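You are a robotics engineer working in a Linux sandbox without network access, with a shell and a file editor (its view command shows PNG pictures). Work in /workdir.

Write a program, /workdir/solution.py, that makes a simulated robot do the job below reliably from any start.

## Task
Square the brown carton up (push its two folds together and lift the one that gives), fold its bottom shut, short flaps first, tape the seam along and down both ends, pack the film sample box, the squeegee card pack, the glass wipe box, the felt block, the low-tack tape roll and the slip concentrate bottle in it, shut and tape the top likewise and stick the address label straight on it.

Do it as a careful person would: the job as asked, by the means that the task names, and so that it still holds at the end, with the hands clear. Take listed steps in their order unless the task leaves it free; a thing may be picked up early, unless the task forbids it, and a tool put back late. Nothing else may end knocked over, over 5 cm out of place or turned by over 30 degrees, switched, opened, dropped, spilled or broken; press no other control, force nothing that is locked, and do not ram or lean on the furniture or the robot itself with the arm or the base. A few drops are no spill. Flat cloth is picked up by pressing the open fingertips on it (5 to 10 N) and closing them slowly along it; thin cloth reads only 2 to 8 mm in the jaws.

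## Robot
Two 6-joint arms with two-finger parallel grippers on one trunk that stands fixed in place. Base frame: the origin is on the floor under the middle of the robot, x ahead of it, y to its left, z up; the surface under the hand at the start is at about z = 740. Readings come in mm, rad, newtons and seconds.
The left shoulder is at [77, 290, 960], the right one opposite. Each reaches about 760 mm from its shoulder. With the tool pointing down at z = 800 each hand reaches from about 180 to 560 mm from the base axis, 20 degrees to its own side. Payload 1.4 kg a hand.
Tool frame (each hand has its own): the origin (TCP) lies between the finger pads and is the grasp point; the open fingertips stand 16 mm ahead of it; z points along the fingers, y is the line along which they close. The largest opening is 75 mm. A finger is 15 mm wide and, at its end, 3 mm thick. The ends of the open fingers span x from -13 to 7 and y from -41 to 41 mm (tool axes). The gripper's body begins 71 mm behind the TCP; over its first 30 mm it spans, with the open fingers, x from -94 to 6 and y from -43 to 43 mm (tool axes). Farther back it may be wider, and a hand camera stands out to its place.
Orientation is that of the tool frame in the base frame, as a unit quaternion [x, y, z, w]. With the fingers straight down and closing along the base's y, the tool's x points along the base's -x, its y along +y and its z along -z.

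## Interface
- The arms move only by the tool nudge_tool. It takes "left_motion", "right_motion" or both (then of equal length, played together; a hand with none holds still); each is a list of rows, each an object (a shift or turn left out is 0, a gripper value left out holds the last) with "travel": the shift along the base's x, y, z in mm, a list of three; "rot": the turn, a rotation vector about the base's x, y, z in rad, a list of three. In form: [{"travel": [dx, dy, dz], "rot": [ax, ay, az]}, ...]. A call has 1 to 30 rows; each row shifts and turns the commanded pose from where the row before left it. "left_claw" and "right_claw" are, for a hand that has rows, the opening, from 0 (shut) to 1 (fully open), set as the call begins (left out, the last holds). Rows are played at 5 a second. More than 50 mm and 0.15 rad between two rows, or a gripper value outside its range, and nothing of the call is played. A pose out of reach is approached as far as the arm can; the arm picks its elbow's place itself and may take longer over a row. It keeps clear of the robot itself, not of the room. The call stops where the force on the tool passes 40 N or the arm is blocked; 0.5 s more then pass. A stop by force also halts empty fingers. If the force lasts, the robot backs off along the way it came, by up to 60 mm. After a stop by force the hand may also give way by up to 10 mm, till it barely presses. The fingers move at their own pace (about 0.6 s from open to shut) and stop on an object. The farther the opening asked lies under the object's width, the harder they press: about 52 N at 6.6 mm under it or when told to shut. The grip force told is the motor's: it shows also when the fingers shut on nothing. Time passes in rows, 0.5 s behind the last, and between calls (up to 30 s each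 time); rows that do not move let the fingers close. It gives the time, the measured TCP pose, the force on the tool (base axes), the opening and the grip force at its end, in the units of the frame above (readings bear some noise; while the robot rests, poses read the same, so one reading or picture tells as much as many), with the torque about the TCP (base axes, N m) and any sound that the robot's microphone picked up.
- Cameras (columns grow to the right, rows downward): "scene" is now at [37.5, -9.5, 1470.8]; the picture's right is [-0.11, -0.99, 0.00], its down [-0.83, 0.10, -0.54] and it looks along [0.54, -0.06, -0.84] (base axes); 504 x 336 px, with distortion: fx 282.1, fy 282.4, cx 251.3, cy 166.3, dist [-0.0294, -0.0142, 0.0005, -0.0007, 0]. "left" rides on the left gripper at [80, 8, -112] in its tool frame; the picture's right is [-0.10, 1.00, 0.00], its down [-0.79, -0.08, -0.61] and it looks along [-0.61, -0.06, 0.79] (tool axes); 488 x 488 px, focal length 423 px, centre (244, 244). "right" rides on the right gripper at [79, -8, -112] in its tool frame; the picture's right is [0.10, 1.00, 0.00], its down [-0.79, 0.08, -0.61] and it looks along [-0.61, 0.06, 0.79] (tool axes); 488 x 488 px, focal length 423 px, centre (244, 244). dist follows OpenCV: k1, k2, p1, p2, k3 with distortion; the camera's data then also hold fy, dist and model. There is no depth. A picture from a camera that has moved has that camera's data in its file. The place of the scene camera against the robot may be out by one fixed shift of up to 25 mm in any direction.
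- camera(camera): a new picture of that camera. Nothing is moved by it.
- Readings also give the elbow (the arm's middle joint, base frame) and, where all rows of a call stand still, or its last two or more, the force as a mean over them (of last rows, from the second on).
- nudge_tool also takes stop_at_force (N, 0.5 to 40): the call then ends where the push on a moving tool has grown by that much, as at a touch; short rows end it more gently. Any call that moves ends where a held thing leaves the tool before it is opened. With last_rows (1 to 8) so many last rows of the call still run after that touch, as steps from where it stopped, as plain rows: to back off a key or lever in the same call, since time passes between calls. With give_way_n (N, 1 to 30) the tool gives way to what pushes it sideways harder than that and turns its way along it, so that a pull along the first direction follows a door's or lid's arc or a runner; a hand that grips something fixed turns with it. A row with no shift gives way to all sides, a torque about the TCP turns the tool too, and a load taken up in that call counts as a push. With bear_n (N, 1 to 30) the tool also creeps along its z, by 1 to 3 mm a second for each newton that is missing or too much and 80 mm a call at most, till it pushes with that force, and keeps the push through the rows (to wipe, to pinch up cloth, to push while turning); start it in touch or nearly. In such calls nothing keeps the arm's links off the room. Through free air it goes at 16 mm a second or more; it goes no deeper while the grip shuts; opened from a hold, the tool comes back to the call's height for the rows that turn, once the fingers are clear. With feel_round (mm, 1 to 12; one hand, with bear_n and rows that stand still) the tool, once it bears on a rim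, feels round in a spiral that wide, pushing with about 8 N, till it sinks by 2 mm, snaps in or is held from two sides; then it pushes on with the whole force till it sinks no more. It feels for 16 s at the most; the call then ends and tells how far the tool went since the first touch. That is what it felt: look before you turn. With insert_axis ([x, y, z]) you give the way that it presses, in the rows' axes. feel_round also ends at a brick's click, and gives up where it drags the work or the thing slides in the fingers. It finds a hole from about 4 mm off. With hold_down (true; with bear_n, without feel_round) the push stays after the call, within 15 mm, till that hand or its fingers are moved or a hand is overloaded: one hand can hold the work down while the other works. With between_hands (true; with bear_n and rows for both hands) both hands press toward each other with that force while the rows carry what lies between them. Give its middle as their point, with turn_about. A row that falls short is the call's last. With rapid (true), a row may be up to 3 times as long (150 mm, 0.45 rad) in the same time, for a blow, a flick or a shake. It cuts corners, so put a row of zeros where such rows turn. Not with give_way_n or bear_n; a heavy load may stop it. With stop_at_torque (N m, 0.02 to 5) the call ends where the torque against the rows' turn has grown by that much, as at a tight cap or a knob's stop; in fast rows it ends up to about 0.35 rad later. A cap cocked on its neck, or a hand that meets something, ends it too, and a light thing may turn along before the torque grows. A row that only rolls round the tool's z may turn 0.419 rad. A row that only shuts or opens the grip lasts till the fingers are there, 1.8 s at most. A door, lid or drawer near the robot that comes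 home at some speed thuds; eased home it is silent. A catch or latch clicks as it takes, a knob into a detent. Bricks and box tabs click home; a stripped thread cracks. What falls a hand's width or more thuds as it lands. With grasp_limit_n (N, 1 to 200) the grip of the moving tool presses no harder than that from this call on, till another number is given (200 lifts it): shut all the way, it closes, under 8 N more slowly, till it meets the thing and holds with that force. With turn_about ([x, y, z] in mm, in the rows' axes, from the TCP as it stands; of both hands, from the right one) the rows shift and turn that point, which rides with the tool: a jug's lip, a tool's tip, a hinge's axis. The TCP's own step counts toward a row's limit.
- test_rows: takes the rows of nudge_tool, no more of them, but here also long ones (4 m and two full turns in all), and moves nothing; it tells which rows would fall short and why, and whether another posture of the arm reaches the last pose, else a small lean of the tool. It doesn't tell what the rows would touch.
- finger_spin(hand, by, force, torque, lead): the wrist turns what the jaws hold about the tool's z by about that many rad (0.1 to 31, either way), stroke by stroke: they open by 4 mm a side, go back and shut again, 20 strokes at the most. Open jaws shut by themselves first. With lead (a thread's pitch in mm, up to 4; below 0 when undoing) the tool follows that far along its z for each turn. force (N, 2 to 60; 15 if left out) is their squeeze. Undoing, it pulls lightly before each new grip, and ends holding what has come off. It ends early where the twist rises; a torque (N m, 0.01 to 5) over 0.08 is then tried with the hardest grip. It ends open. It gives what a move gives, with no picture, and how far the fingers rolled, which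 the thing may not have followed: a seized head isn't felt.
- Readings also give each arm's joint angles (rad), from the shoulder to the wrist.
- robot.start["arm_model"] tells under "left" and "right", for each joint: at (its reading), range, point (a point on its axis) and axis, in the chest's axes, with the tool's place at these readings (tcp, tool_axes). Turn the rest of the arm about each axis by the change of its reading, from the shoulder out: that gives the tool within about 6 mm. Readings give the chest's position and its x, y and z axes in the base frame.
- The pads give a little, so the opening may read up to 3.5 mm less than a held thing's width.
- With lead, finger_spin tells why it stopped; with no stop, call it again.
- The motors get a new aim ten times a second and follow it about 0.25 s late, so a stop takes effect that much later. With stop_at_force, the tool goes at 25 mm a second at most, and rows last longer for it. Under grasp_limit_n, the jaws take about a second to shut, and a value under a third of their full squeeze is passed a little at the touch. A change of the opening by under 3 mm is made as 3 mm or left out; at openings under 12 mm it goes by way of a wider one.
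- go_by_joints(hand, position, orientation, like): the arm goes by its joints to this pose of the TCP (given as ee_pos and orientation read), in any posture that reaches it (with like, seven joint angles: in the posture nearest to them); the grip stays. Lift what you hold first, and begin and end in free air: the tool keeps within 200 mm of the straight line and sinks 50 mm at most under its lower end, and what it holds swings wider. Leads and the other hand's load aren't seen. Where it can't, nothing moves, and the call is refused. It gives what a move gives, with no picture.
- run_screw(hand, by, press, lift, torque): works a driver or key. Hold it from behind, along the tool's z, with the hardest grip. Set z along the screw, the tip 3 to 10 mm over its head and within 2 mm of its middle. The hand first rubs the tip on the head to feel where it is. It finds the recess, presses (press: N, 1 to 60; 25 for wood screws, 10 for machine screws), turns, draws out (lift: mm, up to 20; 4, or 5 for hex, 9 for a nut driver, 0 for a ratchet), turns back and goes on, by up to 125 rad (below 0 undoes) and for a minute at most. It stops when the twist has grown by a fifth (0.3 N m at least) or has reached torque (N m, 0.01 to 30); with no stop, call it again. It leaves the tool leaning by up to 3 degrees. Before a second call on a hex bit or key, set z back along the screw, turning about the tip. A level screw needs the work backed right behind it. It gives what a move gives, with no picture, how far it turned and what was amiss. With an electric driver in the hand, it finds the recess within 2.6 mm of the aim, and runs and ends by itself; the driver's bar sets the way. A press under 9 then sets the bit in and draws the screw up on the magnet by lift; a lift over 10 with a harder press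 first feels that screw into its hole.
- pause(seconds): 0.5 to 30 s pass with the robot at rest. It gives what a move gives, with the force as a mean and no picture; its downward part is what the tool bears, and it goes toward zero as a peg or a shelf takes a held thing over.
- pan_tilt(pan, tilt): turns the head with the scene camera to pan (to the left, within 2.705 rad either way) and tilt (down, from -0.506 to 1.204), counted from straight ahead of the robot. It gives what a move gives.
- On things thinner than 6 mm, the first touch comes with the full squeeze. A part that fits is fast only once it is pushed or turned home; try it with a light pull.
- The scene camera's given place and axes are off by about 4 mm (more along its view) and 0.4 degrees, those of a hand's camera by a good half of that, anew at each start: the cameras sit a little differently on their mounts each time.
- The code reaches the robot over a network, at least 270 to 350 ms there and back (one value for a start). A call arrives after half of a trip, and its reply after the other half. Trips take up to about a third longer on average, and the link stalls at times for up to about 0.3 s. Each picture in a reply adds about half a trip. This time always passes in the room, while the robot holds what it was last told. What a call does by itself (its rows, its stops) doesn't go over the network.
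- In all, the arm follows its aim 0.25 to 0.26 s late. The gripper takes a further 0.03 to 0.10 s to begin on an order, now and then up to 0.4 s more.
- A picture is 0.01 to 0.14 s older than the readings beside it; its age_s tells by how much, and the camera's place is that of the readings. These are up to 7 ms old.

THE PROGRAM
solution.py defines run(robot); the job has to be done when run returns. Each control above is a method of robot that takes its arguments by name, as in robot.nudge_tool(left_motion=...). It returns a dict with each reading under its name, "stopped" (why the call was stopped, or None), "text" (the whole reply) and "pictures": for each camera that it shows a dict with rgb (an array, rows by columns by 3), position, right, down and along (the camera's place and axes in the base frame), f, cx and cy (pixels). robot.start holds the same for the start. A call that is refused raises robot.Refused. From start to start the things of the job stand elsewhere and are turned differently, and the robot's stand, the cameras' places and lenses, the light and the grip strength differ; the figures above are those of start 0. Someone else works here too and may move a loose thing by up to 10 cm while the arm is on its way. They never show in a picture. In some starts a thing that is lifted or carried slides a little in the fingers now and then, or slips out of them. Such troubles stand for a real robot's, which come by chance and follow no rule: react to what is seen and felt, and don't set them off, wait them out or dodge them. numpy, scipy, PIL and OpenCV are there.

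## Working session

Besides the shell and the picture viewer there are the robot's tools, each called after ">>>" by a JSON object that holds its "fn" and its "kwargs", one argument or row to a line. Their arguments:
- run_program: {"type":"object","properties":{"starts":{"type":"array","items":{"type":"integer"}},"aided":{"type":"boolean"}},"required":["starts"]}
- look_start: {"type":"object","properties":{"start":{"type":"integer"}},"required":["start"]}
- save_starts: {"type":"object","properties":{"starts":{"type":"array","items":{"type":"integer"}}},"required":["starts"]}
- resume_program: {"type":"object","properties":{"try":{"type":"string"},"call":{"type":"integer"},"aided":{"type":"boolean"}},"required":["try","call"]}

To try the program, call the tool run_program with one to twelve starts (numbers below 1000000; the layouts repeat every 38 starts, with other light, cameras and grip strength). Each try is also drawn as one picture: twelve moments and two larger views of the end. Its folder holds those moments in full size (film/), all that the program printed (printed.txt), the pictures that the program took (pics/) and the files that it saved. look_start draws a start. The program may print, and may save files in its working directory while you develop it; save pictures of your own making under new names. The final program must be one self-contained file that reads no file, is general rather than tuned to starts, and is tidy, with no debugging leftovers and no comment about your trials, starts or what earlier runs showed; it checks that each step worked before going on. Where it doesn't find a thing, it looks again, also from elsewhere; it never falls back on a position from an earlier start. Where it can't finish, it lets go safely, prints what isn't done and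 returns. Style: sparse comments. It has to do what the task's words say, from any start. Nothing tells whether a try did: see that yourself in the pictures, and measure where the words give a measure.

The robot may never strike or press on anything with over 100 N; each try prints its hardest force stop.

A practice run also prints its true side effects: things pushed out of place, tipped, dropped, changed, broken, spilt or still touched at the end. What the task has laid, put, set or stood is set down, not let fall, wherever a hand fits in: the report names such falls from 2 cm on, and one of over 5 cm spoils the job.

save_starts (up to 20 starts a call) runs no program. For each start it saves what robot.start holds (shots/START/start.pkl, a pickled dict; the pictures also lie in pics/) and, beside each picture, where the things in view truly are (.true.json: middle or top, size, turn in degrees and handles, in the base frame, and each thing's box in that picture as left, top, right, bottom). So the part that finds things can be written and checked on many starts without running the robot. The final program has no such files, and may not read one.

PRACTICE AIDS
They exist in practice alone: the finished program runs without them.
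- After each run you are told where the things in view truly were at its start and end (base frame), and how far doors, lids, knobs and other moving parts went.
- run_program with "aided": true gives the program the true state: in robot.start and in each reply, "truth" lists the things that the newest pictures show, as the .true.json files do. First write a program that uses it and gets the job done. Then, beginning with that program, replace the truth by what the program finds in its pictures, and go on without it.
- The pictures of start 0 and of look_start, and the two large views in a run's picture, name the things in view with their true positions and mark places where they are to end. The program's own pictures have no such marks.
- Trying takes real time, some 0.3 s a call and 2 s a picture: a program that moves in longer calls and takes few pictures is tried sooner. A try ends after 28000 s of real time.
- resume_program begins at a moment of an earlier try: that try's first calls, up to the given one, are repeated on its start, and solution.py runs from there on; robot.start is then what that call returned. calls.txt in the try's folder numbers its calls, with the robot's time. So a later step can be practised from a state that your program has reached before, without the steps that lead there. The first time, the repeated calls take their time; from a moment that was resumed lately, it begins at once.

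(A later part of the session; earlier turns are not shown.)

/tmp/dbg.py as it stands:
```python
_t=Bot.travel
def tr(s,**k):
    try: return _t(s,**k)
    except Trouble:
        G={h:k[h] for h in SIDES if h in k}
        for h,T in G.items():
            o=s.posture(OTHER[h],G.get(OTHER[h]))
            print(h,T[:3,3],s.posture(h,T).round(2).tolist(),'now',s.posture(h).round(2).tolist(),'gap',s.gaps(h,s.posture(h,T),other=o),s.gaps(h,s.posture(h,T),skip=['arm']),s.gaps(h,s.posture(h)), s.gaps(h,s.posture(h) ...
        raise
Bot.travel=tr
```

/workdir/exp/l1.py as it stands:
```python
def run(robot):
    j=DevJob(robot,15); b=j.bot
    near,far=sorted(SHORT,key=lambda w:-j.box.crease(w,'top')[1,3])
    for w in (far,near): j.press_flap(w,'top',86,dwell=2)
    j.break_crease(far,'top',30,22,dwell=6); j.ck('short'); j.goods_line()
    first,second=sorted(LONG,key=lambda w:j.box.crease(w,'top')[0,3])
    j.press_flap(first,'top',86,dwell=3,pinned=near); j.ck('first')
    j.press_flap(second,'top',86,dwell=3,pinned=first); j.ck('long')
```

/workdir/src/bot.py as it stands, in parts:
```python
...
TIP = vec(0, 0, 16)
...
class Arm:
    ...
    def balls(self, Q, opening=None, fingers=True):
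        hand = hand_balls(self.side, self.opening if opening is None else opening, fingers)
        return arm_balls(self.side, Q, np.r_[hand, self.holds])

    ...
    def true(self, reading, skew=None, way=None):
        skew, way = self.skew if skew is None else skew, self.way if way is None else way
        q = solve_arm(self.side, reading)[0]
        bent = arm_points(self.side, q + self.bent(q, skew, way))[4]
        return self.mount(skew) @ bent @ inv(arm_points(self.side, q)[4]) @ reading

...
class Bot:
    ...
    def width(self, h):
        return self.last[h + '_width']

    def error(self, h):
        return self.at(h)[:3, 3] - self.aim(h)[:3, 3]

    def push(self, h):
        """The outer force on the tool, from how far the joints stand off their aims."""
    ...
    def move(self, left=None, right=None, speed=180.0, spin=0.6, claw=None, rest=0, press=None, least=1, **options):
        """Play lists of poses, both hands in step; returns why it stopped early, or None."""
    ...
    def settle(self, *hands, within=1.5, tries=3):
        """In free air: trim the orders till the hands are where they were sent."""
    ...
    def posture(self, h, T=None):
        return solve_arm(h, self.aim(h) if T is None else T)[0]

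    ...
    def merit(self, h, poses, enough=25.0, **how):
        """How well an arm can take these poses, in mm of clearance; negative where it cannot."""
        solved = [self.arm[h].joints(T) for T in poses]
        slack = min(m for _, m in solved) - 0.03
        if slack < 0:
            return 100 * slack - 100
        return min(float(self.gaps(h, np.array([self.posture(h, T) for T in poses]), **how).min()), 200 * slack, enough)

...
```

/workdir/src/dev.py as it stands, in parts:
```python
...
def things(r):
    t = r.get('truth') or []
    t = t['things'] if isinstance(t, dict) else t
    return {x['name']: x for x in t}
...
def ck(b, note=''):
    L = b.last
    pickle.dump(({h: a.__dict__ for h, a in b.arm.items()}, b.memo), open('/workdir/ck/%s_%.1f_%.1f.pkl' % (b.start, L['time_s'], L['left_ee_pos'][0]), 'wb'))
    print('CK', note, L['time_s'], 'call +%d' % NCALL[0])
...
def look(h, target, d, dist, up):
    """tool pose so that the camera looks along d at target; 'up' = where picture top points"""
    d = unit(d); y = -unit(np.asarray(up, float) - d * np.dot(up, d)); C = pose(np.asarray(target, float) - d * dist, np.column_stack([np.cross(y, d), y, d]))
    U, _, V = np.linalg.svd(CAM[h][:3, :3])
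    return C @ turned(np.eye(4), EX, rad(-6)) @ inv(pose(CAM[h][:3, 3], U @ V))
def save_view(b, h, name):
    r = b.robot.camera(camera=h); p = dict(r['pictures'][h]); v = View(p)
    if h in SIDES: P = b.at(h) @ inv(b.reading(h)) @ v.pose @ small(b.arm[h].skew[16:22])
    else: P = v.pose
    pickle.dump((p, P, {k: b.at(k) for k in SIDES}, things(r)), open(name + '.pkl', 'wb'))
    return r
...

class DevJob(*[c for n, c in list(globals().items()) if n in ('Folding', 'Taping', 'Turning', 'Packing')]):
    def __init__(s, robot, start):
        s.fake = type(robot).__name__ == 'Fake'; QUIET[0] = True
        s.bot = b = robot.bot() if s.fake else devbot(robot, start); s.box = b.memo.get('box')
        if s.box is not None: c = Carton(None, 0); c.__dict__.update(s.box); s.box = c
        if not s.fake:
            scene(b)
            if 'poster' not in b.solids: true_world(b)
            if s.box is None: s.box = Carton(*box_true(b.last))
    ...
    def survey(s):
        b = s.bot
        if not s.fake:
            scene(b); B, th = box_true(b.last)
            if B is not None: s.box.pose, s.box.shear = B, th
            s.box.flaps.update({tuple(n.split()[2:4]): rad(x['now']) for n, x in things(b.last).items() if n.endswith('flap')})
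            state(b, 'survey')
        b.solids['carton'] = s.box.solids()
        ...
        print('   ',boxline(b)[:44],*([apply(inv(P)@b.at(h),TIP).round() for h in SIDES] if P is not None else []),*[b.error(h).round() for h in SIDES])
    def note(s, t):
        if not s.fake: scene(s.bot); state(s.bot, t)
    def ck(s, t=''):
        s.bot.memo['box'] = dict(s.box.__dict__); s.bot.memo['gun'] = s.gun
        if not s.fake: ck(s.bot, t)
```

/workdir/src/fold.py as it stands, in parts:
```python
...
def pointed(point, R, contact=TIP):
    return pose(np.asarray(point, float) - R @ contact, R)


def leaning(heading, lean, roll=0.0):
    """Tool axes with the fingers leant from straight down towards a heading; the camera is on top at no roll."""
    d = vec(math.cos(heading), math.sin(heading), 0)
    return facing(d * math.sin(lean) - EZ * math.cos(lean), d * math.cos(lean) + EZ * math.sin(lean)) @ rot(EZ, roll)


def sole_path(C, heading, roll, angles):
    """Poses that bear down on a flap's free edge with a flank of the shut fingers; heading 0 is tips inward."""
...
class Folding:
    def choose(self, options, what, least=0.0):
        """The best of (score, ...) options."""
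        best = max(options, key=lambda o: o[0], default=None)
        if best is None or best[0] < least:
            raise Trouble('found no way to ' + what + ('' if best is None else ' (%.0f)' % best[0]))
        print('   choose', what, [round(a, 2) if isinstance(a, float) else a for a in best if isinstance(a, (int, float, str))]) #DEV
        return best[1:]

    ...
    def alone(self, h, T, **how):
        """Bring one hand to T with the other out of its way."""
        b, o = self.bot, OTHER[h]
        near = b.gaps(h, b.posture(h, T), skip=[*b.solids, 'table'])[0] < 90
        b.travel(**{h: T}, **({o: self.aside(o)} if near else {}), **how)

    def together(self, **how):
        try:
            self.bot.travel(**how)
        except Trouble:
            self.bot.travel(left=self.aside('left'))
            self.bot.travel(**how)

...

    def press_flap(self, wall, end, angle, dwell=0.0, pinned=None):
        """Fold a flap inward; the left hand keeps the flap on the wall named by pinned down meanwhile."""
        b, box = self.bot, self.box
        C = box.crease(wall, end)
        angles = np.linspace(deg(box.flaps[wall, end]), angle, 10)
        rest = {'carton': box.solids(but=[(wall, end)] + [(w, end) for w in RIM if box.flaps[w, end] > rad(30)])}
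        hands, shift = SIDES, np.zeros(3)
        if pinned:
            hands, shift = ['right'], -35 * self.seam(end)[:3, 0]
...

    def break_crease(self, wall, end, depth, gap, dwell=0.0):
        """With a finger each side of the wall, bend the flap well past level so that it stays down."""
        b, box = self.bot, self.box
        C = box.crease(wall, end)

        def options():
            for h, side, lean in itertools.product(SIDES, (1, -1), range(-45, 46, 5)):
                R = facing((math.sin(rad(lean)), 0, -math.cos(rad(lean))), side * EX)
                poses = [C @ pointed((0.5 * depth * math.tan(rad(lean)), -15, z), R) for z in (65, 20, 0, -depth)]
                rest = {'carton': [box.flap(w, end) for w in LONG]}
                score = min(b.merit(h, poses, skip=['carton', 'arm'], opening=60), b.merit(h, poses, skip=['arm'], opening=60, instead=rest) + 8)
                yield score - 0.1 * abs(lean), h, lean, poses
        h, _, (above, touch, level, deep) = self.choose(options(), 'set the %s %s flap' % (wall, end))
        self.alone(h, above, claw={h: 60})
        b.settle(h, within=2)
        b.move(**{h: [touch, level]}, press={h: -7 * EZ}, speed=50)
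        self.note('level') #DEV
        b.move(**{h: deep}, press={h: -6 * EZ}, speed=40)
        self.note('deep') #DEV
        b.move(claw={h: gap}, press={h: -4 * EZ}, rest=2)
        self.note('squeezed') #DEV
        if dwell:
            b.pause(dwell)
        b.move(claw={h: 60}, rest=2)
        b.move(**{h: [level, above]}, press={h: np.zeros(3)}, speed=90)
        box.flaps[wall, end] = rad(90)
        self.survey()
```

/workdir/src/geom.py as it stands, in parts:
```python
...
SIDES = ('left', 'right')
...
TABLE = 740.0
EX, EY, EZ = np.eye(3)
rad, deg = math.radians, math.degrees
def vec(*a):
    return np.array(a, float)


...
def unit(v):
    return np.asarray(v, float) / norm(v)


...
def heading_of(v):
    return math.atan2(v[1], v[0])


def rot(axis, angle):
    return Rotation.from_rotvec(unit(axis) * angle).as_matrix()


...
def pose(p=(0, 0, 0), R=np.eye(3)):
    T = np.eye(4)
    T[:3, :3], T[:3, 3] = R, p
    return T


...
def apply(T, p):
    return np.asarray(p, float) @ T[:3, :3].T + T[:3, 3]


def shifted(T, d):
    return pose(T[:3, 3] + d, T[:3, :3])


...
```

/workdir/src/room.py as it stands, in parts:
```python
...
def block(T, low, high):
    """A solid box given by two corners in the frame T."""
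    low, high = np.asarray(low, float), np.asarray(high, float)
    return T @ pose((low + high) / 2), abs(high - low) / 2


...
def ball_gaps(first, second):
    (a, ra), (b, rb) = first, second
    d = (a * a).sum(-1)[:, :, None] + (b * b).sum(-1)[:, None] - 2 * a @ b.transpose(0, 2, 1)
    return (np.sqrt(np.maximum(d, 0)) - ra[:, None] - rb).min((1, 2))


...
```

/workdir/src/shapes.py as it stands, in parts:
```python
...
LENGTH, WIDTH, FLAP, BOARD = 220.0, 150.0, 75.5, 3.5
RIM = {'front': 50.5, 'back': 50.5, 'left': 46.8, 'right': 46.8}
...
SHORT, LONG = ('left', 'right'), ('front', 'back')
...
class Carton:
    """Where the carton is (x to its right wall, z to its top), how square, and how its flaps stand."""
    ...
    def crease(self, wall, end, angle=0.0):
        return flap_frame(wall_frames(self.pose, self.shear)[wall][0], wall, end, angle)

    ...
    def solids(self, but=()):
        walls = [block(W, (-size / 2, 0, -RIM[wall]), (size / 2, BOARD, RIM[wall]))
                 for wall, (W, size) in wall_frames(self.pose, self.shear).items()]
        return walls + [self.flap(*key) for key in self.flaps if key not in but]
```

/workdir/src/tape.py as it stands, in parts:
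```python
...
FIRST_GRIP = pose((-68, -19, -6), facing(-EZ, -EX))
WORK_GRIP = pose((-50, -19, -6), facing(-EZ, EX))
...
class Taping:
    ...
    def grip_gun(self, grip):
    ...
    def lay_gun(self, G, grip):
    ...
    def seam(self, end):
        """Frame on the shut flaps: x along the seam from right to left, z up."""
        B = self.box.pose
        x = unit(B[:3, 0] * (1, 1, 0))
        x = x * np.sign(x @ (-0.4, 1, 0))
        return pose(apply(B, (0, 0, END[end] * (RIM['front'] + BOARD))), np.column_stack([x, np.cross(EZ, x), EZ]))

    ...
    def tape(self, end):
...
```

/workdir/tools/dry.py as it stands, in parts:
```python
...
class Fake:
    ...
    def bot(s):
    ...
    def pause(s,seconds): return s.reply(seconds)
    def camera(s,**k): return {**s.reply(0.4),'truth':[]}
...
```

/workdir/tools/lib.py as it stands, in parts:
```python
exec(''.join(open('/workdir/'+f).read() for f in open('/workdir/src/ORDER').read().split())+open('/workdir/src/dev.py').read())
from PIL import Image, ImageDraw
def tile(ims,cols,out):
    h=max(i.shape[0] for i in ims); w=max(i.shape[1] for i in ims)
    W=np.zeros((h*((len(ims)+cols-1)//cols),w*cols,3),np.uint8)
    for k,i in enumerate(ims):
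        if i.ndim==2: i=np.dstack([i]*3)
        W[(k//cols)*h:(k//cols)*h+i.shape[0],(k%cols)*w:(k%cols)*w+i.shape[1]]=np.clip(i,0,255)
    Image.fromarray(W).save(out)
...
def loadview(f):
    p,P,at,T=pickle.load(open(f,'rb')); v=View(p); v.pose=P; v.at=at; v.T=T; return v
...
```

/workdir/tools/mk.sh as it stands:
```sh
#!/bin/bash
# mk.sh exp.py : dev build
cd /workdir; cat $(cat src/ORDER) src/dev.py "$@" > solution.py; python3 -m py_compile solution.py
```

```bash
cd /workdir; python3 - <<'E'
s=open('src/fold.py').read()
old=s[s.index('    def press_flap'):s.index('    def break_crease')]
new='''    def soles(self, wall, end, angle, hands, shifts):
        """Ways to fold a flap inward, each with its score."""
        b, box = self.bot, self.box
        angles = np.linspace(deg(box.flaps[wall, end]), angle, 10)
        rest = {'carton': box.solids(but=[(wall, end)] + [(w, end) for w in RIM if box.flaps[w, end] > rad(30)])}
        for h, shift, heading, roll in itertools.product(hands, shifts, (0, 20, -20, 180, 160, 200), range(-90, 91, 30)):
            C = shifted(box.crease(wall, end), shift * self.seam(end)[:3, 0])
            steps = list(sole_path(C, rad(heading), rad(roll), angles))
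            sweep = [shifted(steps[0][0], 30 * EZ)] + [T for T, _, _ in steps[::3]]
            score = b.merit(h, sweep, skip=['arm'], opening=0, instead=rest)
            yield score - 10 * abs(math.sin(rad(heading))) - 0.04 * (abs(roll) + abs(shift)), h, heading, roll, sweep, steps

    def pins(self, wall, end, beside):
        """Ways to hold a flap down with the left fingertips while the one on the wall beside is folded."""
        b, box = self.bot, self.box
        C, leftward = box.crease(wall, end), self.seam(end)[:3, 0]
        away = np.sign(C[:3, 0] @ (leftward if wall in LONG else C[:3, 3] - box.crease(beside, end)[:3, 3]))
        rest = {'carton': box.solids(but=[(wall, end)])}
        angles = np.linspace(min(box.flaps[wall, end], rad(85)), math.pi / 2, 3)
        for out, veer, lean, roll in itertools.product((65, 85) if wall in LONG else (20, 32), (0, 20, -20), (15, 30, 45, 55), (180, 135, 225, 90, -90)):
            R = leaning(heading_of(-leftward) + rad(veer), rad(lean), rad(roll))
            poses = [pointed(apply(box.crease(wall, end, a), (away * out, BOARD, 50)), R) for a in angles]
            poses = [shifted(poses[0], z * EZ) for z in (60, 15)] + poses
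            yield b.merit('left', poses[::2], skip=['arm', 'fingers'], opening=0, instead=rest) - 0.03 * lean, (out, veer, lean, roll), poses

    def pairs(self, soles, pins):
        b = self.bot
        soles, pins = (sorted(options, key=lambda o: -o[0])[:n] for options, n in ((soles, 20), (pins, 50)))
        down, up = (b.arm['left'].balls(np.array([b.posture('left', o[-1][k]) for o in pins]), 0) for k in (-1, 0))
        for score, *_, sweep, steps in soles:
            right = [b.arm['right'].balls(b.posture('right', T), 0) for T in sweep]
            room = np.min([ball_gaps(down, r) for r in right] + [ball_gaps(up, right[0])], 0) - 8
            for (own, how, poses), gap in zip(pins, room):
                yield min(score, own, gap) + 0.1 * min(own, gap, 25), str((score, _, own, how, gap)), sweep, steps, poses

    def press_flap(self, wall, end, dwell=3.0, pinned=None):
        """Fold a flap inward; the left hand keeps the flap on the wall named by pinned down meanwhile."""
        b, box = self.bot, self.box
        what = 'fold the %s %s flap' % (wall, end)
        if pinned:
            h, soles = 'right', self.soles(wall, end, 86, ['right'], (-15, -45, -70))
            _, sweep, steps, pin = self.choose(self.pairs(soles, self.pins(pinned, end, wall)), what, -8)
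            self.together(left=pin[0], right=sweep[0], claw={'left': 0, 'right': 0})
            b.move(left=pin[1], speed=80)
            b.settle('left', within=2)
            b.move(left=pin[2:], press={'left': -(6.5 if pinned in LONG else 3.5) * EZ}, speed=35)
            self.note('pinned') #DEV
        else:
            h, *_, sweep, steps = self.choose(self.soles(wall, end, 86, SIDES, [0]), what, -8)
            self.alone(h, sweep[0], claw={h: 0})
        b.settle(h, within=2.5)
        b.move(**{h: steps[0][0]}, speed=50)
        force = 5.5 if wall in SHORT else 8.0
        for i in (1, 4, 7):
            b.arm[h].contact = steps[i + 1][1]
            b.move(**{h: [T for T, _, _ in steps[i:i + 3]]}, press={h: force * steps[i + 2][2]}, speed=35)
            self.note('press') #DEV
        b.pause(dwell)
        b.move(**{h: [T for T, _, _ in steps[-2:3:-1]] + [shifted(steps[4][0], 35 * EZ)]}, press={h: np.zeros(3)}, speed=90)
        b.arm[h].contact = TIP
        box.flaps[wall, end] = rad(47)
        if pinned:
            b.move(left=pin[-2::-1], press={'left': np.zeros(3)}, speed=80)
        self.survey()

'''
s=s.replace(old,new)
open('src/fold.py','w').write(s)
s=open('exp/l1.py').read().replace(",86,dwell",",dwell")
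open('exp/l1.py','w').write(s)
E
tools/mk.sh /tmp/dbg.py exp/l1.py; python3 tools/dry.py ck/15_830.0_501.1.pkl 2>&1| tail -7
```

```text
   choose fold the left top flap [0.8, 'right', 180, 30]
   choose fold the right top flap [10.49, 'right', 160, 0]
   choose set the left top flap [4.21, 'right', -20]
   choose fold the front top flap [5.56, "(3.3946667544984583, ['right', 20, -60], 21.636972145792015, (20, -20, 45, -90), np.float64(30.691886538114765))"]
   choose fold the back top flap [0.47, "(-1.9355409900896254, ['right', 200, -90], 24.1, (85, -20, 30, -90), np.float64(26.883631674050392))"]
dry: 44 calls, 109 s sim, 3.3 s cpu
```

>>> {"fn": "resume_program", "kwargs": {
  "try": "049_start15",
  "call": 494,
  "aided": true
}}

```text
start 15: the program ran to its end; ended at 969 s after 78 calls; force stops 0; side effects: none; picture: runs/050_start15/film.png
truly, at the start (base frame, mm): brown carton middle [445.0, 35.0, 742.0], turned -90.0 degrees; film sample box middle [599.0, 401.0, 758.0], turned -113.0 degrees; brown carton inside top [400.0, 35.0, 818.0], turned -90.0 degrees; squeegee card pack middle [481.0, 327.0, 749.0], turned 11.0 degrees; glass wipe box middle [629.0, 127.0, 754.0], turned 49.0 degrees; felt block middle [365.0, 252.0, 752.0], turned 155.0 degrees; low-tack tape roll middle [314.0, 398.0, 749.0], turned 112.0 degrees; slip concentrate bottle middle [697.0, 279.0, 775.0], turned -142.0 degrees; brown carton left bottom flap middle [360.0, 70.0, 748.0], turned to 0.0 degrees (shut 90.0, open 0.0); brown carton back bottom flap middle [356.0, -115.0, 751.0], turned to 0.0 degrees (shut 90.0, open 0.0); brown carton front bottom flap middle [356.0, 35.0, 742.0], turned to 0.0 degrees (shut 90.0, open 0.0); brown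 carton left wall middle [445.0, 70.0, 748.0], turned to 2.0 degrees (shut 90.0, open 0.0); brown carton back wall middle [445.0, -115.0, 751.0], turned to 178.0 degrees (shut 90.0, open 0.0); brown carton left top flap middle [530.0, 70.0, 748.0], turned to 0.0 degrees (shut 90.0, open 0.0); brown carton front top flap middle [534.0, 35.0, 742.0], turned to 0.0 degrees (shut 90.0, open 0.0); brown carton back top flap middle [534.0, -115.0, 751.0], turned to 0.0 degrees (shut 90.0, open 0.0)
truly, at the end (base frame, mm): brown carton middle [375.0, -108.0, 792.0], turned 145.0 degrees; film sample box middle [375.0, -50.0, 765.0], turned -35.0 degrees; brown carton inside top [419.0, -45.0, 748.0], turned 145.0 degrees; squeegee card pack middle [414.0, -19.0, 755.0], turned -34.0 degrees; glass wipe box middle [485.0, -57.0, 761.0], turned -34.0 degrees; felt block middle [398.0, -69.0, 795.0], turned 146.0 degrees; low-tack tape roll middle [468.0, -107.0, 757.0], turned 17.0 degrees; slip concentrate bottle middle [433.0, -27.0, 798.0], turned -150.0 degrees; address label middle [630.0, -285.0, 815.0], turned -90.0 degrees; brown carton back top flap middle [442.0, 0.0, 869.0], turned to 46.2 degrees (shut 90.0, open 0.0); brown carton front top flap middle [393.0, -83.0, 866.0], turned to 53.2 degrees (shut 90.0, open 0.0); brown carton left top flap middle [476.0, -86.0, 839.0], turned to 90.0 degrees (shut 90.0, open 0.0); brown carton back wall middle [457.0, 22.0, 792.0], turned to 92.6 degrees (shut 90.0, open 0.0); brown carton right wall middle [324.0, 21.0, 792.0], turned to 87.4 degrees (shut 90.0, open 0.0); brown carton left wall middle [508.0, -106.0, 792.0], turned to 87.4 degrees (shut 90.0, open 0.0); brown carton back bottom flap middle [435.0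, -9.0, 742.0], turned to 90.0 degrees (shut 90.0, open 0.0)
truly, parts that move: brown carton left bottom flap turns from 90 (shut) to 0 (open) degrees: 0 at the start, 0 to 89.9 on the way, 89.7 at the end; brown carton back bottom flap turns from 90 (shut) to 0 (open) degrees: 0 at the start, 0 to 90 on the way, 90 at the end; brown carton front bottom flap turns from 90 (shut) to 0 (open) degrees: 0 at the start, 0 to 90.2 on the way, 90 at the end; brown carton left wall turns from 90 (shut) to 0 (open) degrees: 2 at the start, 2 to 87.4 on the way, 87.4 at the end; brown carton back wall turns from 90 (shut) to 0 (open) degrees: 178 at the start, 92.6 to 178 on the way, 92.6 at the end; brown carton left top flap turns from 90 (shut) to 0 (open) degrees: 0 at the start, -0.4 to 147.4 on the way, 90 at the end; brown carton front top flap turns from 90 (shut) to 0 (open) degrees: 0 at the start, -3.6 to 90.3 on the way, 53.2 at the end; brown carton back top flap turns from 90 (shut) to 0 (open) degrees: 0 at the start, 0 to 82.8 on the way, 46.2 at the end
t53 | l e2,2,2 F-1,2,0 r e-2,1,-5 F0,0,-1 
   choose fold the right top flap [10.52, 'right', 160, 0]
press 868s box 431,-34,792 yaw141 sh87 Bb90 Lb89 Ft-3 Rt22 | l e2,2,1 F-1,2,-1 r e-5,4,5 F-1,2,6 
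press 871s box 431,-34,792 yaw141 sh87 Bb90 Ft-3 Lt53 Rt55 | l e2,2,1 F-1,2,-1 r e0,1,2 F1,1,6 
press 873s box 431,-34,792 yaw142 sh87 Bb90 Ft-3 Lt57 Rt52 | l e2,2,1 F-1,2,-1 r e-11,9,39 F-4,0,11 
survey 879s box 431,-34,792 yaw142 sh87 Bb90 Lb89 Ft-3 Rt28 | l e2,2,1 F-1,2,-1 r e-3,2,-2 F0,1,1 
   choose set the left top flap [4.21, 'right', -20]
level 888s box 432,-34,792 yaw142 sh87 Bb90 Lb89 Ft-3 Lt110 | l e2,2,1 F-1,1,0 r e-7,-4,-15 F1,0,3 
deep 890s box 432,-34,792 yaw142 sh87 Bb90 Fb90 Lb89 Lt127 | l e2,2,1 F-1,2,0 r e-12,-5,-9 F-1,-1,5 
squeezed 892s box 419,-39,792 yaw147 sh87 Bb90 Fb90 Lb89 Lt147 | l e2,2,1 F-1,2,0 r e-8,-8,-9 F0,-1,3 
survey 904s box 418,-39,792 yaw147 sh87 Bb89 Lb89 Ft-2 Lt88 | l e2,2,1 F-1,2,0 r e-2,0,-4 F0,0,-1 
CK short 903.7 call +41
     glas [65 27  1] y0 t0; low- [ 79 -24   2] y51 t0; sque [-15  18   0] y0 t3; film [-29 -31   1] y0 t0; felt [  0 -32  37] y0 t0; slip [ 5 21 17] y63 t3
   choose fold the front top flap [5.6, "(3.4012073654681734, ['right', 20, -60], 21.96608066391967, (20, -20, 45, -90), np.float64(30.696314518888443))"]
pinned 919s box 418,-39,792 yaw147 sh87 Bb89 Fb89 Ft-2 Rt93 | l e-3,0,-3 F1,-1,2 r e-1,-1,-2 F0,-1,1 
press 923s box 418,-39,792 yaw147 sh87 Bb90 Ft26 Lt88 Rt93 | l e-3,0,-3 F1,-1,2 r e0,-2,2 F-1,-3,10 
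press 926s box 418,-39,792 yaw147 sh87 Bb90 Ft58 Lt88 Rt95 | l e-3,0,-3 F1,-2,1 r e1,0,-2 F0,0,8 
press 929s box 418,-39,792 yaw147 sh87 Bb90 Ft90 Lt90 Rt105 | l e-4,4,-9 F2,-2,-1 r e0,-3,-3 F0,0,6 
survey 938s box 416,-42,792 yaw145 sh87 Ft50 Lt88 Rt85 | l e0,0,0 F1,-1,-1 r e0,-3,-3 F0,-2,1 
CK first 937.6 call +59
   choose fold the back top flap [0.46, "(-1.9498836439625058, ['right', 200, -90], 24.1, (85, -20, 30, -90), np.float64(26.249895584021473))"]
pinned 950s box 416,-42,792 yaw145 sh87 Bb90 Fb90 Ft90 Lt90 Rt90 | l e-7,-9,1 F-1,-1,6 r e1,-1,-1 F0,-1,0 
press 954s box 416,-42,792 yaw145 sh87 Bb90 Fb90 Bt28 Ft90 Lt90 Rt90 | l e-7,-9,1 F-1,-1,6 r e0,0,-1 F0,0,7 
press 956s box 416,-42,792 yaw145 sh87 Bb90 Lb89 Bt70 Ft90 Lt90 | l e-7,-9,1 F-1,-1,6 r e-4,-6,-18 F0,-2,5 
press 959s box 416,-42,792 yaw145 sh87 Bb90 Fb90 Bt82 Ft90 Lt90 | l e-7,-9,1 F-1,-1,6 r e0,0,2 F0,0,7 
survey 968s box 416,-42,792 yaw145 sh87 Bb90 Bt46 Ft53 Lt90 | l e2,0,0 F1,-1,-2 r e2,0,-3 F0,0,0 
CK long 967.9 call +78
```

```bash
cd /workdir
cat > exp/l2.py <<'E'
def run(robot):
    j=DevJob(robot,15); b=j.bot
    j.grip_gun(WORK_GRIP); j.ck('gun')
    j.tape('top'); j.survey(); j.ck('taped')
    j.grip_gun(FIRST_GRIP); j.lay_gun(pose((469, -396, 769), rot(EZ, rad(2))),FIRST_GRIP); j.survey(); j.ck('back')
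E
tools/mk.sh /tmp/dbg.py exp/l2.py; python3 tools/dry.py 2>&1| tail -7; tail -1 runs/050_start15/calls.txt
```

```text
   choose hold the carton [24.3, 0, 120, 35, 120]
dry: 60 calls, 136 s sim, 2.2 s cpu
572 968.2 s camera
```

>>> {"fn": "resume_program", "kwargs": {
  "try": "050_start15",
  "call": 572,
  "aided": true
}}

```text
start 15: the program ran to its end; ended at 1120 s after 80 calls; force stops 0; side effects: none; picture: runs/051_start15/film.png
truly, at the start (base frame, mm): brown carton middle [445.0, 35.0, 742.0], turned -90.0 degrees; film sample box middle [599.0, 401.0, 758.0], turned -113.0 degrees; brown carton inside top [400.0, 35.0, 818.0], turned -90.0 degrees; squeegee card pack middle [481.0, 327.0, 749.0], turned 11.0 degrees; glass wipe box middle [629.0, 127.0, 754.0], turned 49.0 degrees; felt block middle [365.0, 252.0, 752.0], turned 155.0 degrees; low-tack tape roll middle [314.0, 398.0, 749.0], turned 112.0 degrees; slip concentrate bottle middle [697.0, 279.0, 775.0], turned -142.0 degrees; brown carton left bottom flap middle [360.0, 70.0, 748.0], turned to 0.0 degrees (shut 90.0, open 0.0); brown carton back bottom flap middle [356.0, -115.0, 751.0], turned to 0.0 degrees (shut 90.0, open 0.0); brown carton front bottom flap middle [356.0, 35.0, 742.0], turned to 0.0 degrees (shut 90.0, open 0.0); brown carton left wall middle [445.0, 70.0, 748.0], turned to 2.0 degrees (shut 90.0, open 0.0); brown carton back wall middle [445.0, -115.0, 751.0], turned to 178.0 degrees (shut 90.0, open 0.0); brown carton left top flap middle [530.0, 70.0, 748.0], turned to 0.0 degrees (shut 90.0, open 0.0); brown carton front top flap middle [534.0, 35.0, 742.0], turned to 0.0 degrees (shut 90.0, open 0.0); brown carton back top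 flap middle [534.0, -115.0, 751.0], turned to 0.0 degrees (shut 90.0, open 0.0)
truly, at the end (base frame, mm): brown carton middle [374.0, -109.0, 792.0], turned 146.0 degrees; address label middle [630.0, -285.0, 815.0], turned -90.0 degrees; red tape gun middle [468.0, -399.0, 769.0], turned 2.0 degrees; label feeder middle [656.0, -285.0, 777.0], turned -90.0 degrees; brown carton front top flap middle [396.0, -77.0, 843.0], turned to 90.2 degrees (shut 90.0, open 0.0); brown carton back top flap middle [434.0, -10.0, 843.0], turned to 90.3 degrees (shut 90.0, open 0.0); brown carton back bottom flap middle [434.0, -10.0, 742.0], turned to 90.0 degrees (shut 90.0, open 0.0); brown carton right top flap middle [355.0, -1.0, 839.0], turned to 90.0 degrees (shut 90.0, open 0.0); brown carton back wall middle [455.0, 22.0, 792.0], turned to 92.6 degrees (shut 90.0, open 0.0); brown carton right wall middle [322.0, 19.0, 792.0], turned to 87.4 degrees (shut 90.0, open 0.0)
truly, parts that move: brown carton left bottom flap turns from 90 (shut) to 0 (open) degrees: 0 at the start, 0 to 89.9 on the way, 89.7 at the end; brown carton back bottom flap turns from 90 (shut) to 0 (open) degrees: 0 at the start, 0 to 90.1 on the way, 90 at the end; brown carton front bottom flap turns from 90 (shut) to 0 (open) degrees: 0 at the start, 0 to 90.2 on the way, 90 at the end; brown carton left wall turns from 90 (shut) to 0 (open) degrees: 2 at the start, 2 to 87.4 on the way, 87.4 at the end; brown carton back wall turns from 90 (shut) to 0 (open) degrees: 178 at the start, 92.6 to 178 on the way, 92.6 at the end; brown carton left top flap turns from 90 (shut) to 0 (open) degrees: 0 at the start, -0.4 to 147.4 on the way, 90 at the end; brown carton front top flap turns from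 90 (shut) to 0 (open) degrees: 0 at the start, -3.8 to 90.3 on the way, 90.2 at the end; brown carton back top flap turns from 90 (shut) to 0 (open) degrees: 0 at the start, 0 to 90.3 on the way, 90.3 at the end
survey 968s box 415,-42,792 yaw145 sh87 Bb90 Fb90 Bt46 Ft53 | l e1,0,0 F1,-1,-1 r e2,0,-3 F0,0,0 
gun [ 441. -452.  769.] 51.0
CK gun 984.0 call +11
survey 999s box 414,-43,792 yaw146 sh87 Bb90 Bt90 Ft90 Lt90 Rt90 | l e-7,9,0 F-3,3,21 r e0,-1,-5 F0,0,0 
CK held 998.9 call +18
  roll (-125.5, -58.0) [-127.    2.  -59.] F [-0.  1. -1.] box 414,-43,792 yaw146
   >> [1005.0] heard: rip
  roll (-125.5, -58.0) [-126.   -1.  -56.] F [-6. -0. -0.] box 414,-43,792 yaw146
   >> [1007.0] heard: snap, rip
  roll (-125.5, -25) [-126.   -0.  -27.] F [-6. -0. -1.] box 414,-43,792 yaw146
   >> [1009.0] heard: rip
  roll (-125.5, -9) [-126.    0.   -8.] F [-5. -0. -0.] box 414,-43,792 yaw146
  roll (-125.5, -9) [-128.    1.  -10.] F [-0.  1. -0.] box 414,-43,792 yaw146
  roll (-106, 14) [-104.    1.   13.] F [-0.  1. -1.] box 414,-43,792 yaw146
   >> [1017.6] heard: rip
  roll (-106, 12) [-108.    2.   11.] F [-0.  1.  5.] box 414,-43,792 yaw146
   >> [1021.3] heard: rip, rip
  roll (-50, 12) [-51.   1.  12.] F [-1.  3.  8.] box 414,-43,792 yaw146
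   >> [1025.7] heard: rip, rip
  roll (8, 12) [ 3. -1. 15.] F [-1.  3. 12.] box 414,-43,792 yaw146
   >> [1038.0] heard: rip, rip
   >> [1039.2] heard: rip
  roll (60, 12) [58.  0. 14.] F [-1. -2.  5.] box 414,-43,792 yaw146
   >> [1043.5] heard: rip, rip
  roll (104, 12) [103.   1.  13.] F [-1. -1.  5.] box 414,-43,792 yaw146
survey 1045s box 414,-43,792 yaw146 sh87 Bb90 Bt90 Ft90 | l e1,2,2 F0,0,1 r e4,-4,0 F2,0,5 
   choose hold the carton [24.3, 0, 120, 35, 120]
CK side 1053.4 call +45
  roll (104, 12) [103.   3.  10.] F [-1. -1. -1.] box 414,-43,792 yaw146
  roll (127.5, -10) [126.   3. -11.] F [-0. -0. -0.] box 414,-43,792 yaw146
   >> [1062.3] heard: rip
  roll (125.5, -10) [121.   1. -11.] F [4. 0. 0.] box 414,-43,792 yaw146
   >> [1066.2] heard: rip, snap, rip
  roll (125.5, -58.0) [121.   1. -59.] F [6. 1. 1.] box 414,-43,792 yaw146
CK down 1067.2 call +53
   >> [1068.8] heard: rip, snap
  roll (128.7, -58.0) [123.   3. -58.] F [ 2. -1.  1.] box 414,-43,792 yaw146
  roll (150.5, -58.0) [151.   3. -61.] F [1. 1. 1.] box 414,-43,792 yaw146
survey 1095s nobox Ft90 | l e-1,-2,0 F0,0,0 r e0,-1,-4 F0,0,-1 
CK taped 1095.2 call +66
gun [ 441. -452.  769.] 50.00000000000001
survey 1119s box 414,-43,792 yaw146 sh87 Bb90 Bt90 Ft90 Rt90 | l e-2,-2,0 F0,0,0 r e-1,-1,-3 F0,-1,-1 
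CK back 1119.4 call +80
```

```bash
cd /workdir
cat > exp/l3.py <<'E'
def run(robot):
    j=DevJob(robot,15); b=j.bot; S=j.seam('top')
    def view(h,t,d,dist,name):
        opts=[(b.merit(h,[T],skip=['arm']),T) for up in [EZ,-EZ,EY,-EY,EX,-EX] if abs(unit(d)@up)<0.9 for T in [look(h,t,d,dist,up)]]
        T=max(opts,key=lambda o:o[0]); print(name,T[0])
        j.alone(h,T[1],claw={h:75})
        if not j.fake: save_view(b,h,name)
    view('right',apply(S,(-113,0,-30)),S[:3,:3]@(1,0.5,-0.9),200,'near')
    view('right',apply(S,(0,0,0)),vec(0.3,0.2,-1),260,'top')
    view('left',apply(S,(113,0,-30)),S[:3,:3]@(-1,0,-0.9),200,'far')
    view('right',vec(610,-285,815),vec(0.8,0,-1),230,'label')
    view('right',vec(590,-285,805),vec(0.4,1,-0.25),200,'label2')
    view('right',vec(590,-285,805),vec(1,0.1,-0.3),220,'label3')
    j.ck('looked')
E
tools/mk.sh /tmp/dbg.py exp/l3.py; python3 tools/dry.py 2>&1| tail -7; tail -1 runs/051_start15/calls.txt
```

```text
top 1.1551939805062583
  !! margin right -0.5 [0.38, 1.31, 0.23, 1.88, 1.44, -2.56]
far 25.0
label 25.0
label2 -1.1200660954691122
label3 22.93029288948589
dry: 8 calls, 31 s sim, 0.8 s cpu
652 1119.7 s camera
```

```bash
cd /workdir; sed -i "s/view('right',apply(S,(-113,0,-30)),S\[:3,:3\]@(1,0.5,-0.9),200,'near')/view('right',apply(S,(-113,0,-30)),S[:3,:3]@(1,-1.3,-1.0),200,'near')/" exp/l3.py; tools/mk.sh /tmp/dbg.py exp/l3.py; python3 tools/dry.py 2>&1| cut -c1-100; python3 - <<'E'
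exec(open('/workdir/tools/lib.py').read())
print(Taping.seam(type('A',(),{'box':Carton(pose((414,-43,792),rot(EZ,rad(146))),1.5)})(),'top'))
E
```

```text
near -0.5944239059853098
top 1.1551939805062583
far 25.0
label 25.0
label2 -1.1200660954691122
label3 22.93029288948589
dry: 7 calls, 25 s sim, 0.7 s cpu
[[ -0.8  -0.6   0.  414. ]
 [  0.6  -0.8   0.  -43. ]
 [  0.    0.    1.  846. ]
 [  0.    0.    0.    1. ]]
```

>>> {"fn": "resume_program", "kwargs": {
  "try": "051_start15",
  "call": 652,
  "aided": true
}}

```text
start 15: the program ran to its end; ended at 1149 s after 14 calls; force stops 0; side effects: none; picture: runs/052_start15/film.png
truly, at the start (base frame, mm): brown carton middle [445.0, 35.0, 742.0], turned -90.0 degrees; film sample box middle [599.0, 401.0, 758.0], turned -113.0 degrees; brown carton inside top [400.0, 35.0, 818.0], turned -90.0 degrees; squeegee card pack middle [481.0, 327.0, 749.0], turned 11.0 degrees; glass wipe box middle [629.0, 127.0, 754.0], turned 49.0 degrees; felt block middle [365.0, 252.0, 752.0], turned 155.0 degrees; low-tack tape roll middle [314.0, 398.0, 749.0], turned 112.0 degrees; slip concentrate bottle middle [697.0, 279.0, 775.0], turned -142.0 degrees; brown carton left bottom flap middle [360.0, 70.0, 748.0], turned to 0.0 degrees (shut 90.0, open 0.0); brown carton back bottom flap middle [356.0, -115.0, 751.0], turned to 0.0 degrees (shut 90.0, open 0.0); brown carton front bottom flap middle [356.0, 35.0, 742.0], turned to 0.0 degrees (shut 90.0, open 0.0); brown carton left wall middle [445.0, 70.0, 748.0], turned to 2.0 degrees (shut 90.0, open 0.0); brown carton back wall middle [445.0, -115.0, 751.0], turned to 178.0 degrees (shut 90.0, open 0.0); brown carton left top flap middle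 [530.0, 70.0, 748.0], turned to 0.0 degrees (shut 90.0, open 0.0); brown carton front top flap middle [534.0, 35.0, 742.0], turned to 0.0 degrees (shut 90.0, open 0.0); brown carton back top flap middle [534.0, -115.0, 751.0], turned to 0.0 degrees (shut 90.0, open 0.0)
truly, at the end (base frame, mm): brown carton middle [374.0, -109.0, 792.0], turned 146.0 degrees; address label middle [630.0, -285.0, 815.0], turned -90.0 degrees; brown carton right wall middle [322.0, 19.0, 792.0], turned to 87.4 degrees (shut 90.0, open 0.0); brown carton right top flap middle [355.0, -1.0, 839.0], turned to 90.0 degrees (shut 90.0, open 0.0); red tape gun middle [468.0, -399.0, 769.0], turned 2.0 degrees; label feeder middle [656.0, -285.0, 777.0], turned -90.0 degrees; brown carton back top flap middle [434.0, -10.0, 843.0], turned to 90.3 degrees (shut 90.0, open 0.0); brown carton front top flap middle [396.0, -77.0, 843.0], turned to 90.2 degrees (shut 90.0, open 0.0); brown carton back wall middle [455.0, 22.0, 792.0], turned to 92.6 degrees (shut 90.0, open 0.0); carton leaflet middle [829.0, 30.0, 873.0], turned -90.0 degrees
truly, parts that move: brown carton left bottom flap turns from 90 (shut) to 0 (open) degrees: 0 at the start, 0 to 89.8 on the way, 89.7 at the end; brown carton back bottom flap turns from 90 (shut) to 0 (open) degrees: 0 at the start, 0 to 0 on the way, 0 at the end; brown carton front bottom flap turns from 90 (shut) to 0 (open) degrees: 0 at the start, 0 to 90 on the way, 90 at the end; brown carton left wall turns from 90 (shut) to 0 (open) degrees: 2 at the start, 2 to 87.4 on the way, 87.4 at the end; brown carton back wall turns from 90 (shut) to 0 (open) degrees: 178 at the start, 92.6 to 178 on the way, 92.6 at the end; brown carton left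 top flap turns from 90 (shut) to 0 (open) degrees: 0 at the start, 0 to 90 on the way, 90 at the end; brown carton front top flap turns from 90 (shut) to 0 (open) degrees: 0 at the start, 0 to 90.3 on the way, 90.2 at the end; brown carton back top flap turns from 90 (shut) to 0 (open) degrees: 0 at the start, 0 to 90.3 on the way, 90.3 at the end
survey 1120s box 414,-43,792 yaw146 sh87 Lb89 Bt90 Ft90 Lt90 Rt90 | l e-2,-2,0 F0,0,0 r e-1,-1,-3 F0,-1,-1 
near -0.5243370727783239
top 1.0983844127969322
far 25.0
label 25.0
label2 -1.1200660954691122
label3 22.93029288948589
CK looked 1148.8 call +14
```

```bash
cd /workdir; rm -f v/a.png; python3 - <<'E'
exec(open('/workdir/tools/lib.py').read())
V=[loadview('runs/052_start15/%s.pkl'%n) for n in ('near','top','far','label','label2','label3')]
tile([v.rgb for v in V],3,'v/a.png')
for v in V[3:4]: print({k:x for k,x in v.T.items() if 'label' in k})
E
```

```text
{'address label': {'name': 'address label', 'centre': [630.0, -285.0, 815.0], 'size': [76.0, 114.0, 0.0], 'yaw': -90.0, 'tilt': 0, 'foot_top_z': [814.0, 816.0]}, 'label feeder': {'name': 'label feeder', 'centre': [656.0, -285.0, 777.0], 'size': [120.0, 118.0, 75.0], 'yaw': -90.0, 'tilt': 0, 'foot_top_z': [740.0, 815.0]}}
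```

View /workdir/v/a.png

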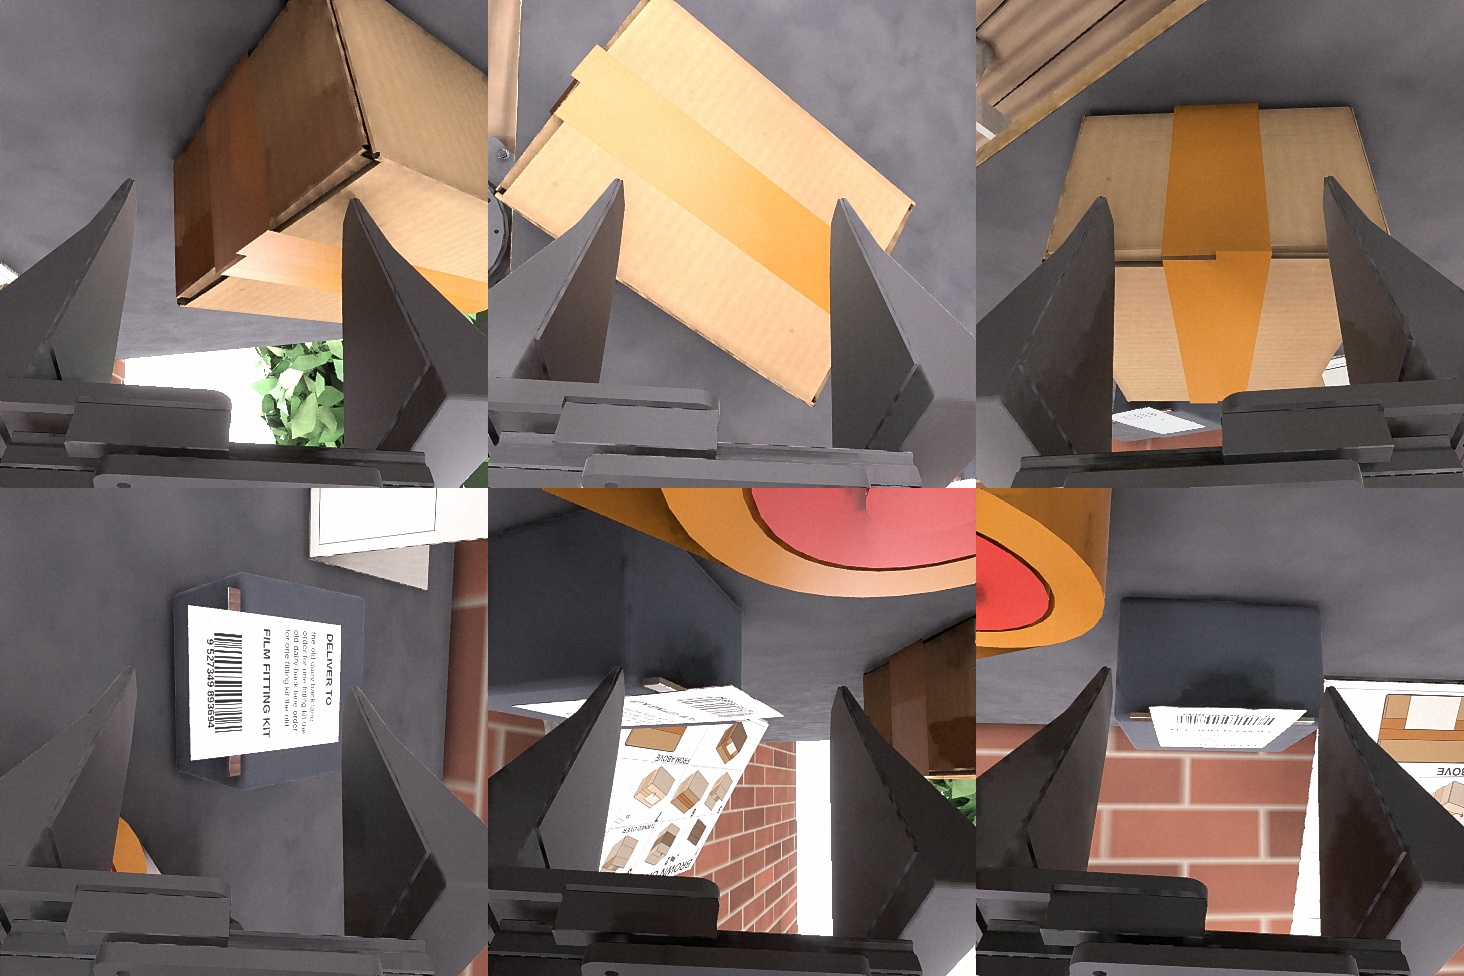

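```bash
cd /workdir; python3 - <<'E'
import json,glob
for s in range(38):
    T={}
    for c in ('scene','left','right'):
        T.update({x['name']:x for x in json.load(open('shots/%d/pics/000_%s.true.json'%(s,c)))['things']})
    f=lambda n: ('%d,%d y%d'%(*T[n]['centre'][:2],T[n]['yaw']) if n in T else '-')
    print(s,'L',f('address label'),'F',f('label feeder'),'G',f('red tape gun'),'C',f('brown carton'),end=' | ' if s%2==0 else '\n')
E
```

```text
0 L 630,-435 y-90 F - G - C 445,-115 y-90 | 1 L - F - G - C 495,35 y-90
2 L - F - G - C 445,-15 y-90 | 3 L 784,-308 y-99 F - G - C -
4 L 630,-385 y-90 F - G - C - | 5 L 530,-385 y-90 F - G - C 345,-65 y-90
6 L 545,-377 y-93 F - G - C 381,-24 y-109 | 7 L 530,-435 y-90 F - G - C 345,-115 y-90
8 L 637,-379 y-86 F - G - C 370,-112 y-72 | 9 L - F - G - C 389,17 y-87
10 L 560,-321 y-99 F - G - C 433,1 y-74 | 11 L 610,-419 y-88 F - G - C 411,-43 y-84
12 L - F - G - C 328,-28 y-77 | 13 L - F - G - C 395,-4 y-56
14 L 589,-400 y-104 F - G - C 389,-88 y-114 | 15 L - F - G - C 445,35 y-90
16 L - F - G - C 474,-123 y-81 | 17 L 735,-216 y-108 F - G - C 482,128 y-68
18 L 563,-246 y-93 F - G - C 433,12 y-114 | 19 L - F - G - C 423,87 y-80
20 L 580,-385 y-90 F - G - C 395,-65 y-90 | 21 L 580,-385 y-90 F - G - C -
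22 L 680,-435 y-90 F - G - C 495,-115 y-90 | 23 L 580,-235 y-90 F - G - C 395,85 y-90
24 L - F - G - C 378,29 y-77 | 25 L - F - G 495,-318 y-1 C 504,52 y-105
26 L - F - G - C 406,73 y-61 | 27 L - F - G - C 478,-54 y-112
28 L - F - G - C 332,47 y-93 | 29 L - F - G - C 404,-102 y-98
30 L - F - G - C 510,-124 y-96 | 31 L - F - G - C 383,-14 y-98
32 L - F - G 402,-442 y9 C 400,-12 y-115 | 33 L - F - G - C 409,53 y-7
34 L - F - G - C 452,-58 y-95 | 35 L 580,-335 y-90 F - G - C 412,-3 y-92
36 L - F - G - C 445,85 y-90 | 37 L - F - G - C 437,-87 y-119
```

```bash
cd /workdir; cat > src/label.py <<'E'


# ---------------------------------------------------------------- labelling

LABEL, LABEL_LEVEL, BITE = vec(114, 76), TABLE + 75.5, 15.0


def label_grip(pitch, roll):
    """The tool in the label's frame (x from its free end to its rear), fingers above and below it."""
    return pointed((BITE - LABEL[0] / 2, 0, 0), leaning(0, rad(90 - pitch), rad(roll)))


class Labelling:
    def label_lies(self, L):
        self.label = L
        self.bot.solids['feeder'] = [block(L, (-33, -60, -75), (85, 60, 0))]

    def label_spots(self):
        S = self.seam('top')
        return [S @ pose((0, side * 25, 0), rot(EZ, turn)) for side in (1, -1) for turn in (0, math.pi)]

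    def take_label(self):
        b = self.bot

        def options():
            for pitch, roll, goal in itertools.product((10, 20, 30), (90, -90), self.label_spots()):
                T, laid = self.label @ label_grip(pitch, roll), shifted(goal @ label_grip(35, roll), 3 * EZ)
                score = min(b.merit('right', [T, T @ pose((0, 0, -45)), shifted(T, 50 * EZ)], skip=['arm', 'fingers'], opening=30),
                            b.merit('right', [laid, laid @ pose((0, 0, -40)), shifted(laid, 50 * EZ)], skip=['arm', 'fingers'], opening=0) + 10)
                yield score - 0.2 * pitch, pitch, roll, goal
        pitch, roll, goal = self.choose(options(), 'take the label', -8)
        grip = label_grip(pitch, roll)
        self.alone('right', self.label @ grip @ pose((0, 0, -45)), claw={'right': 30})
        b.settle('right')
        self.find_label()
        T = self.label @ grip
        b.move(right=shifted(T, -22 * self.label[:3, 0]), speed=50)
        b.settle('right')
        b.move(right=T, speed=40)
        self.shot('at') #DEV
        b.move(claw={'right': 0}, rest=4)
        self.shot('shut') #DEV
        for back, up in ((3, 12), (12, 30), (30, 50), (60, 60)):
            b.move(right=shifted(T, up * EZ - back * self.label[:3, 0]), speed=25)
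            self.shot('pull') #DEV
        return roll, goal
E
echo " src/label.py" >> src/ORDER; cat src/ORDER
python3 - <<'E'
s=open('/workdir/src/dev.py').read()
s=s.replace("'Turning', 'Packing')","'Turning', 'Packing', 'Labelling')")
s=s.replace("    def note(s, t):","""    def find_label(s): pass
    def shot(s, t, h='right'):
        if s.fake: return
        b=s.bot; r=b.robot.camera(camera=h); x=things(r).get('address label'); print(t, 'e',b.error(h).round(),'F',b.push(h).round(),'w',b.width(h), x and (x['centre'],x['yaw'],x['tilt'],x['foot_top_z']))
    def note(s, t):""")
open('/workdir/src/dev.py','w').write(s)
E
cat > exp/m1.py <<'E'
def run(robot):
    j=DevJob(robot,15); b=j.bot
    b.solids.pop('label feeder',None); b.solids.pop('address label',None)
    j.label_lies(pose((630,-285,LABEL_LEVEL)))
    b.memo['lab']=j.take_label(); j.ck('label')
E
tools/mk.sh /tmp/dbg.py exp/m1.py; python3 tools/dry.py 2>&1| cut -c1-100;  tail -1 runs/052_start15/calls.txt
```

```text
src/geom.py src/cam.py src/room.py src/bot.py src/shapes.py src/fold.py src/tape.py src/turn.py src/pack.py
 src/label.py
   choose take the label [14.09, 30, 90]
dry: 9 calls, 16 s sim, 0.3 s cpu
666 1149.1 s camera
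```

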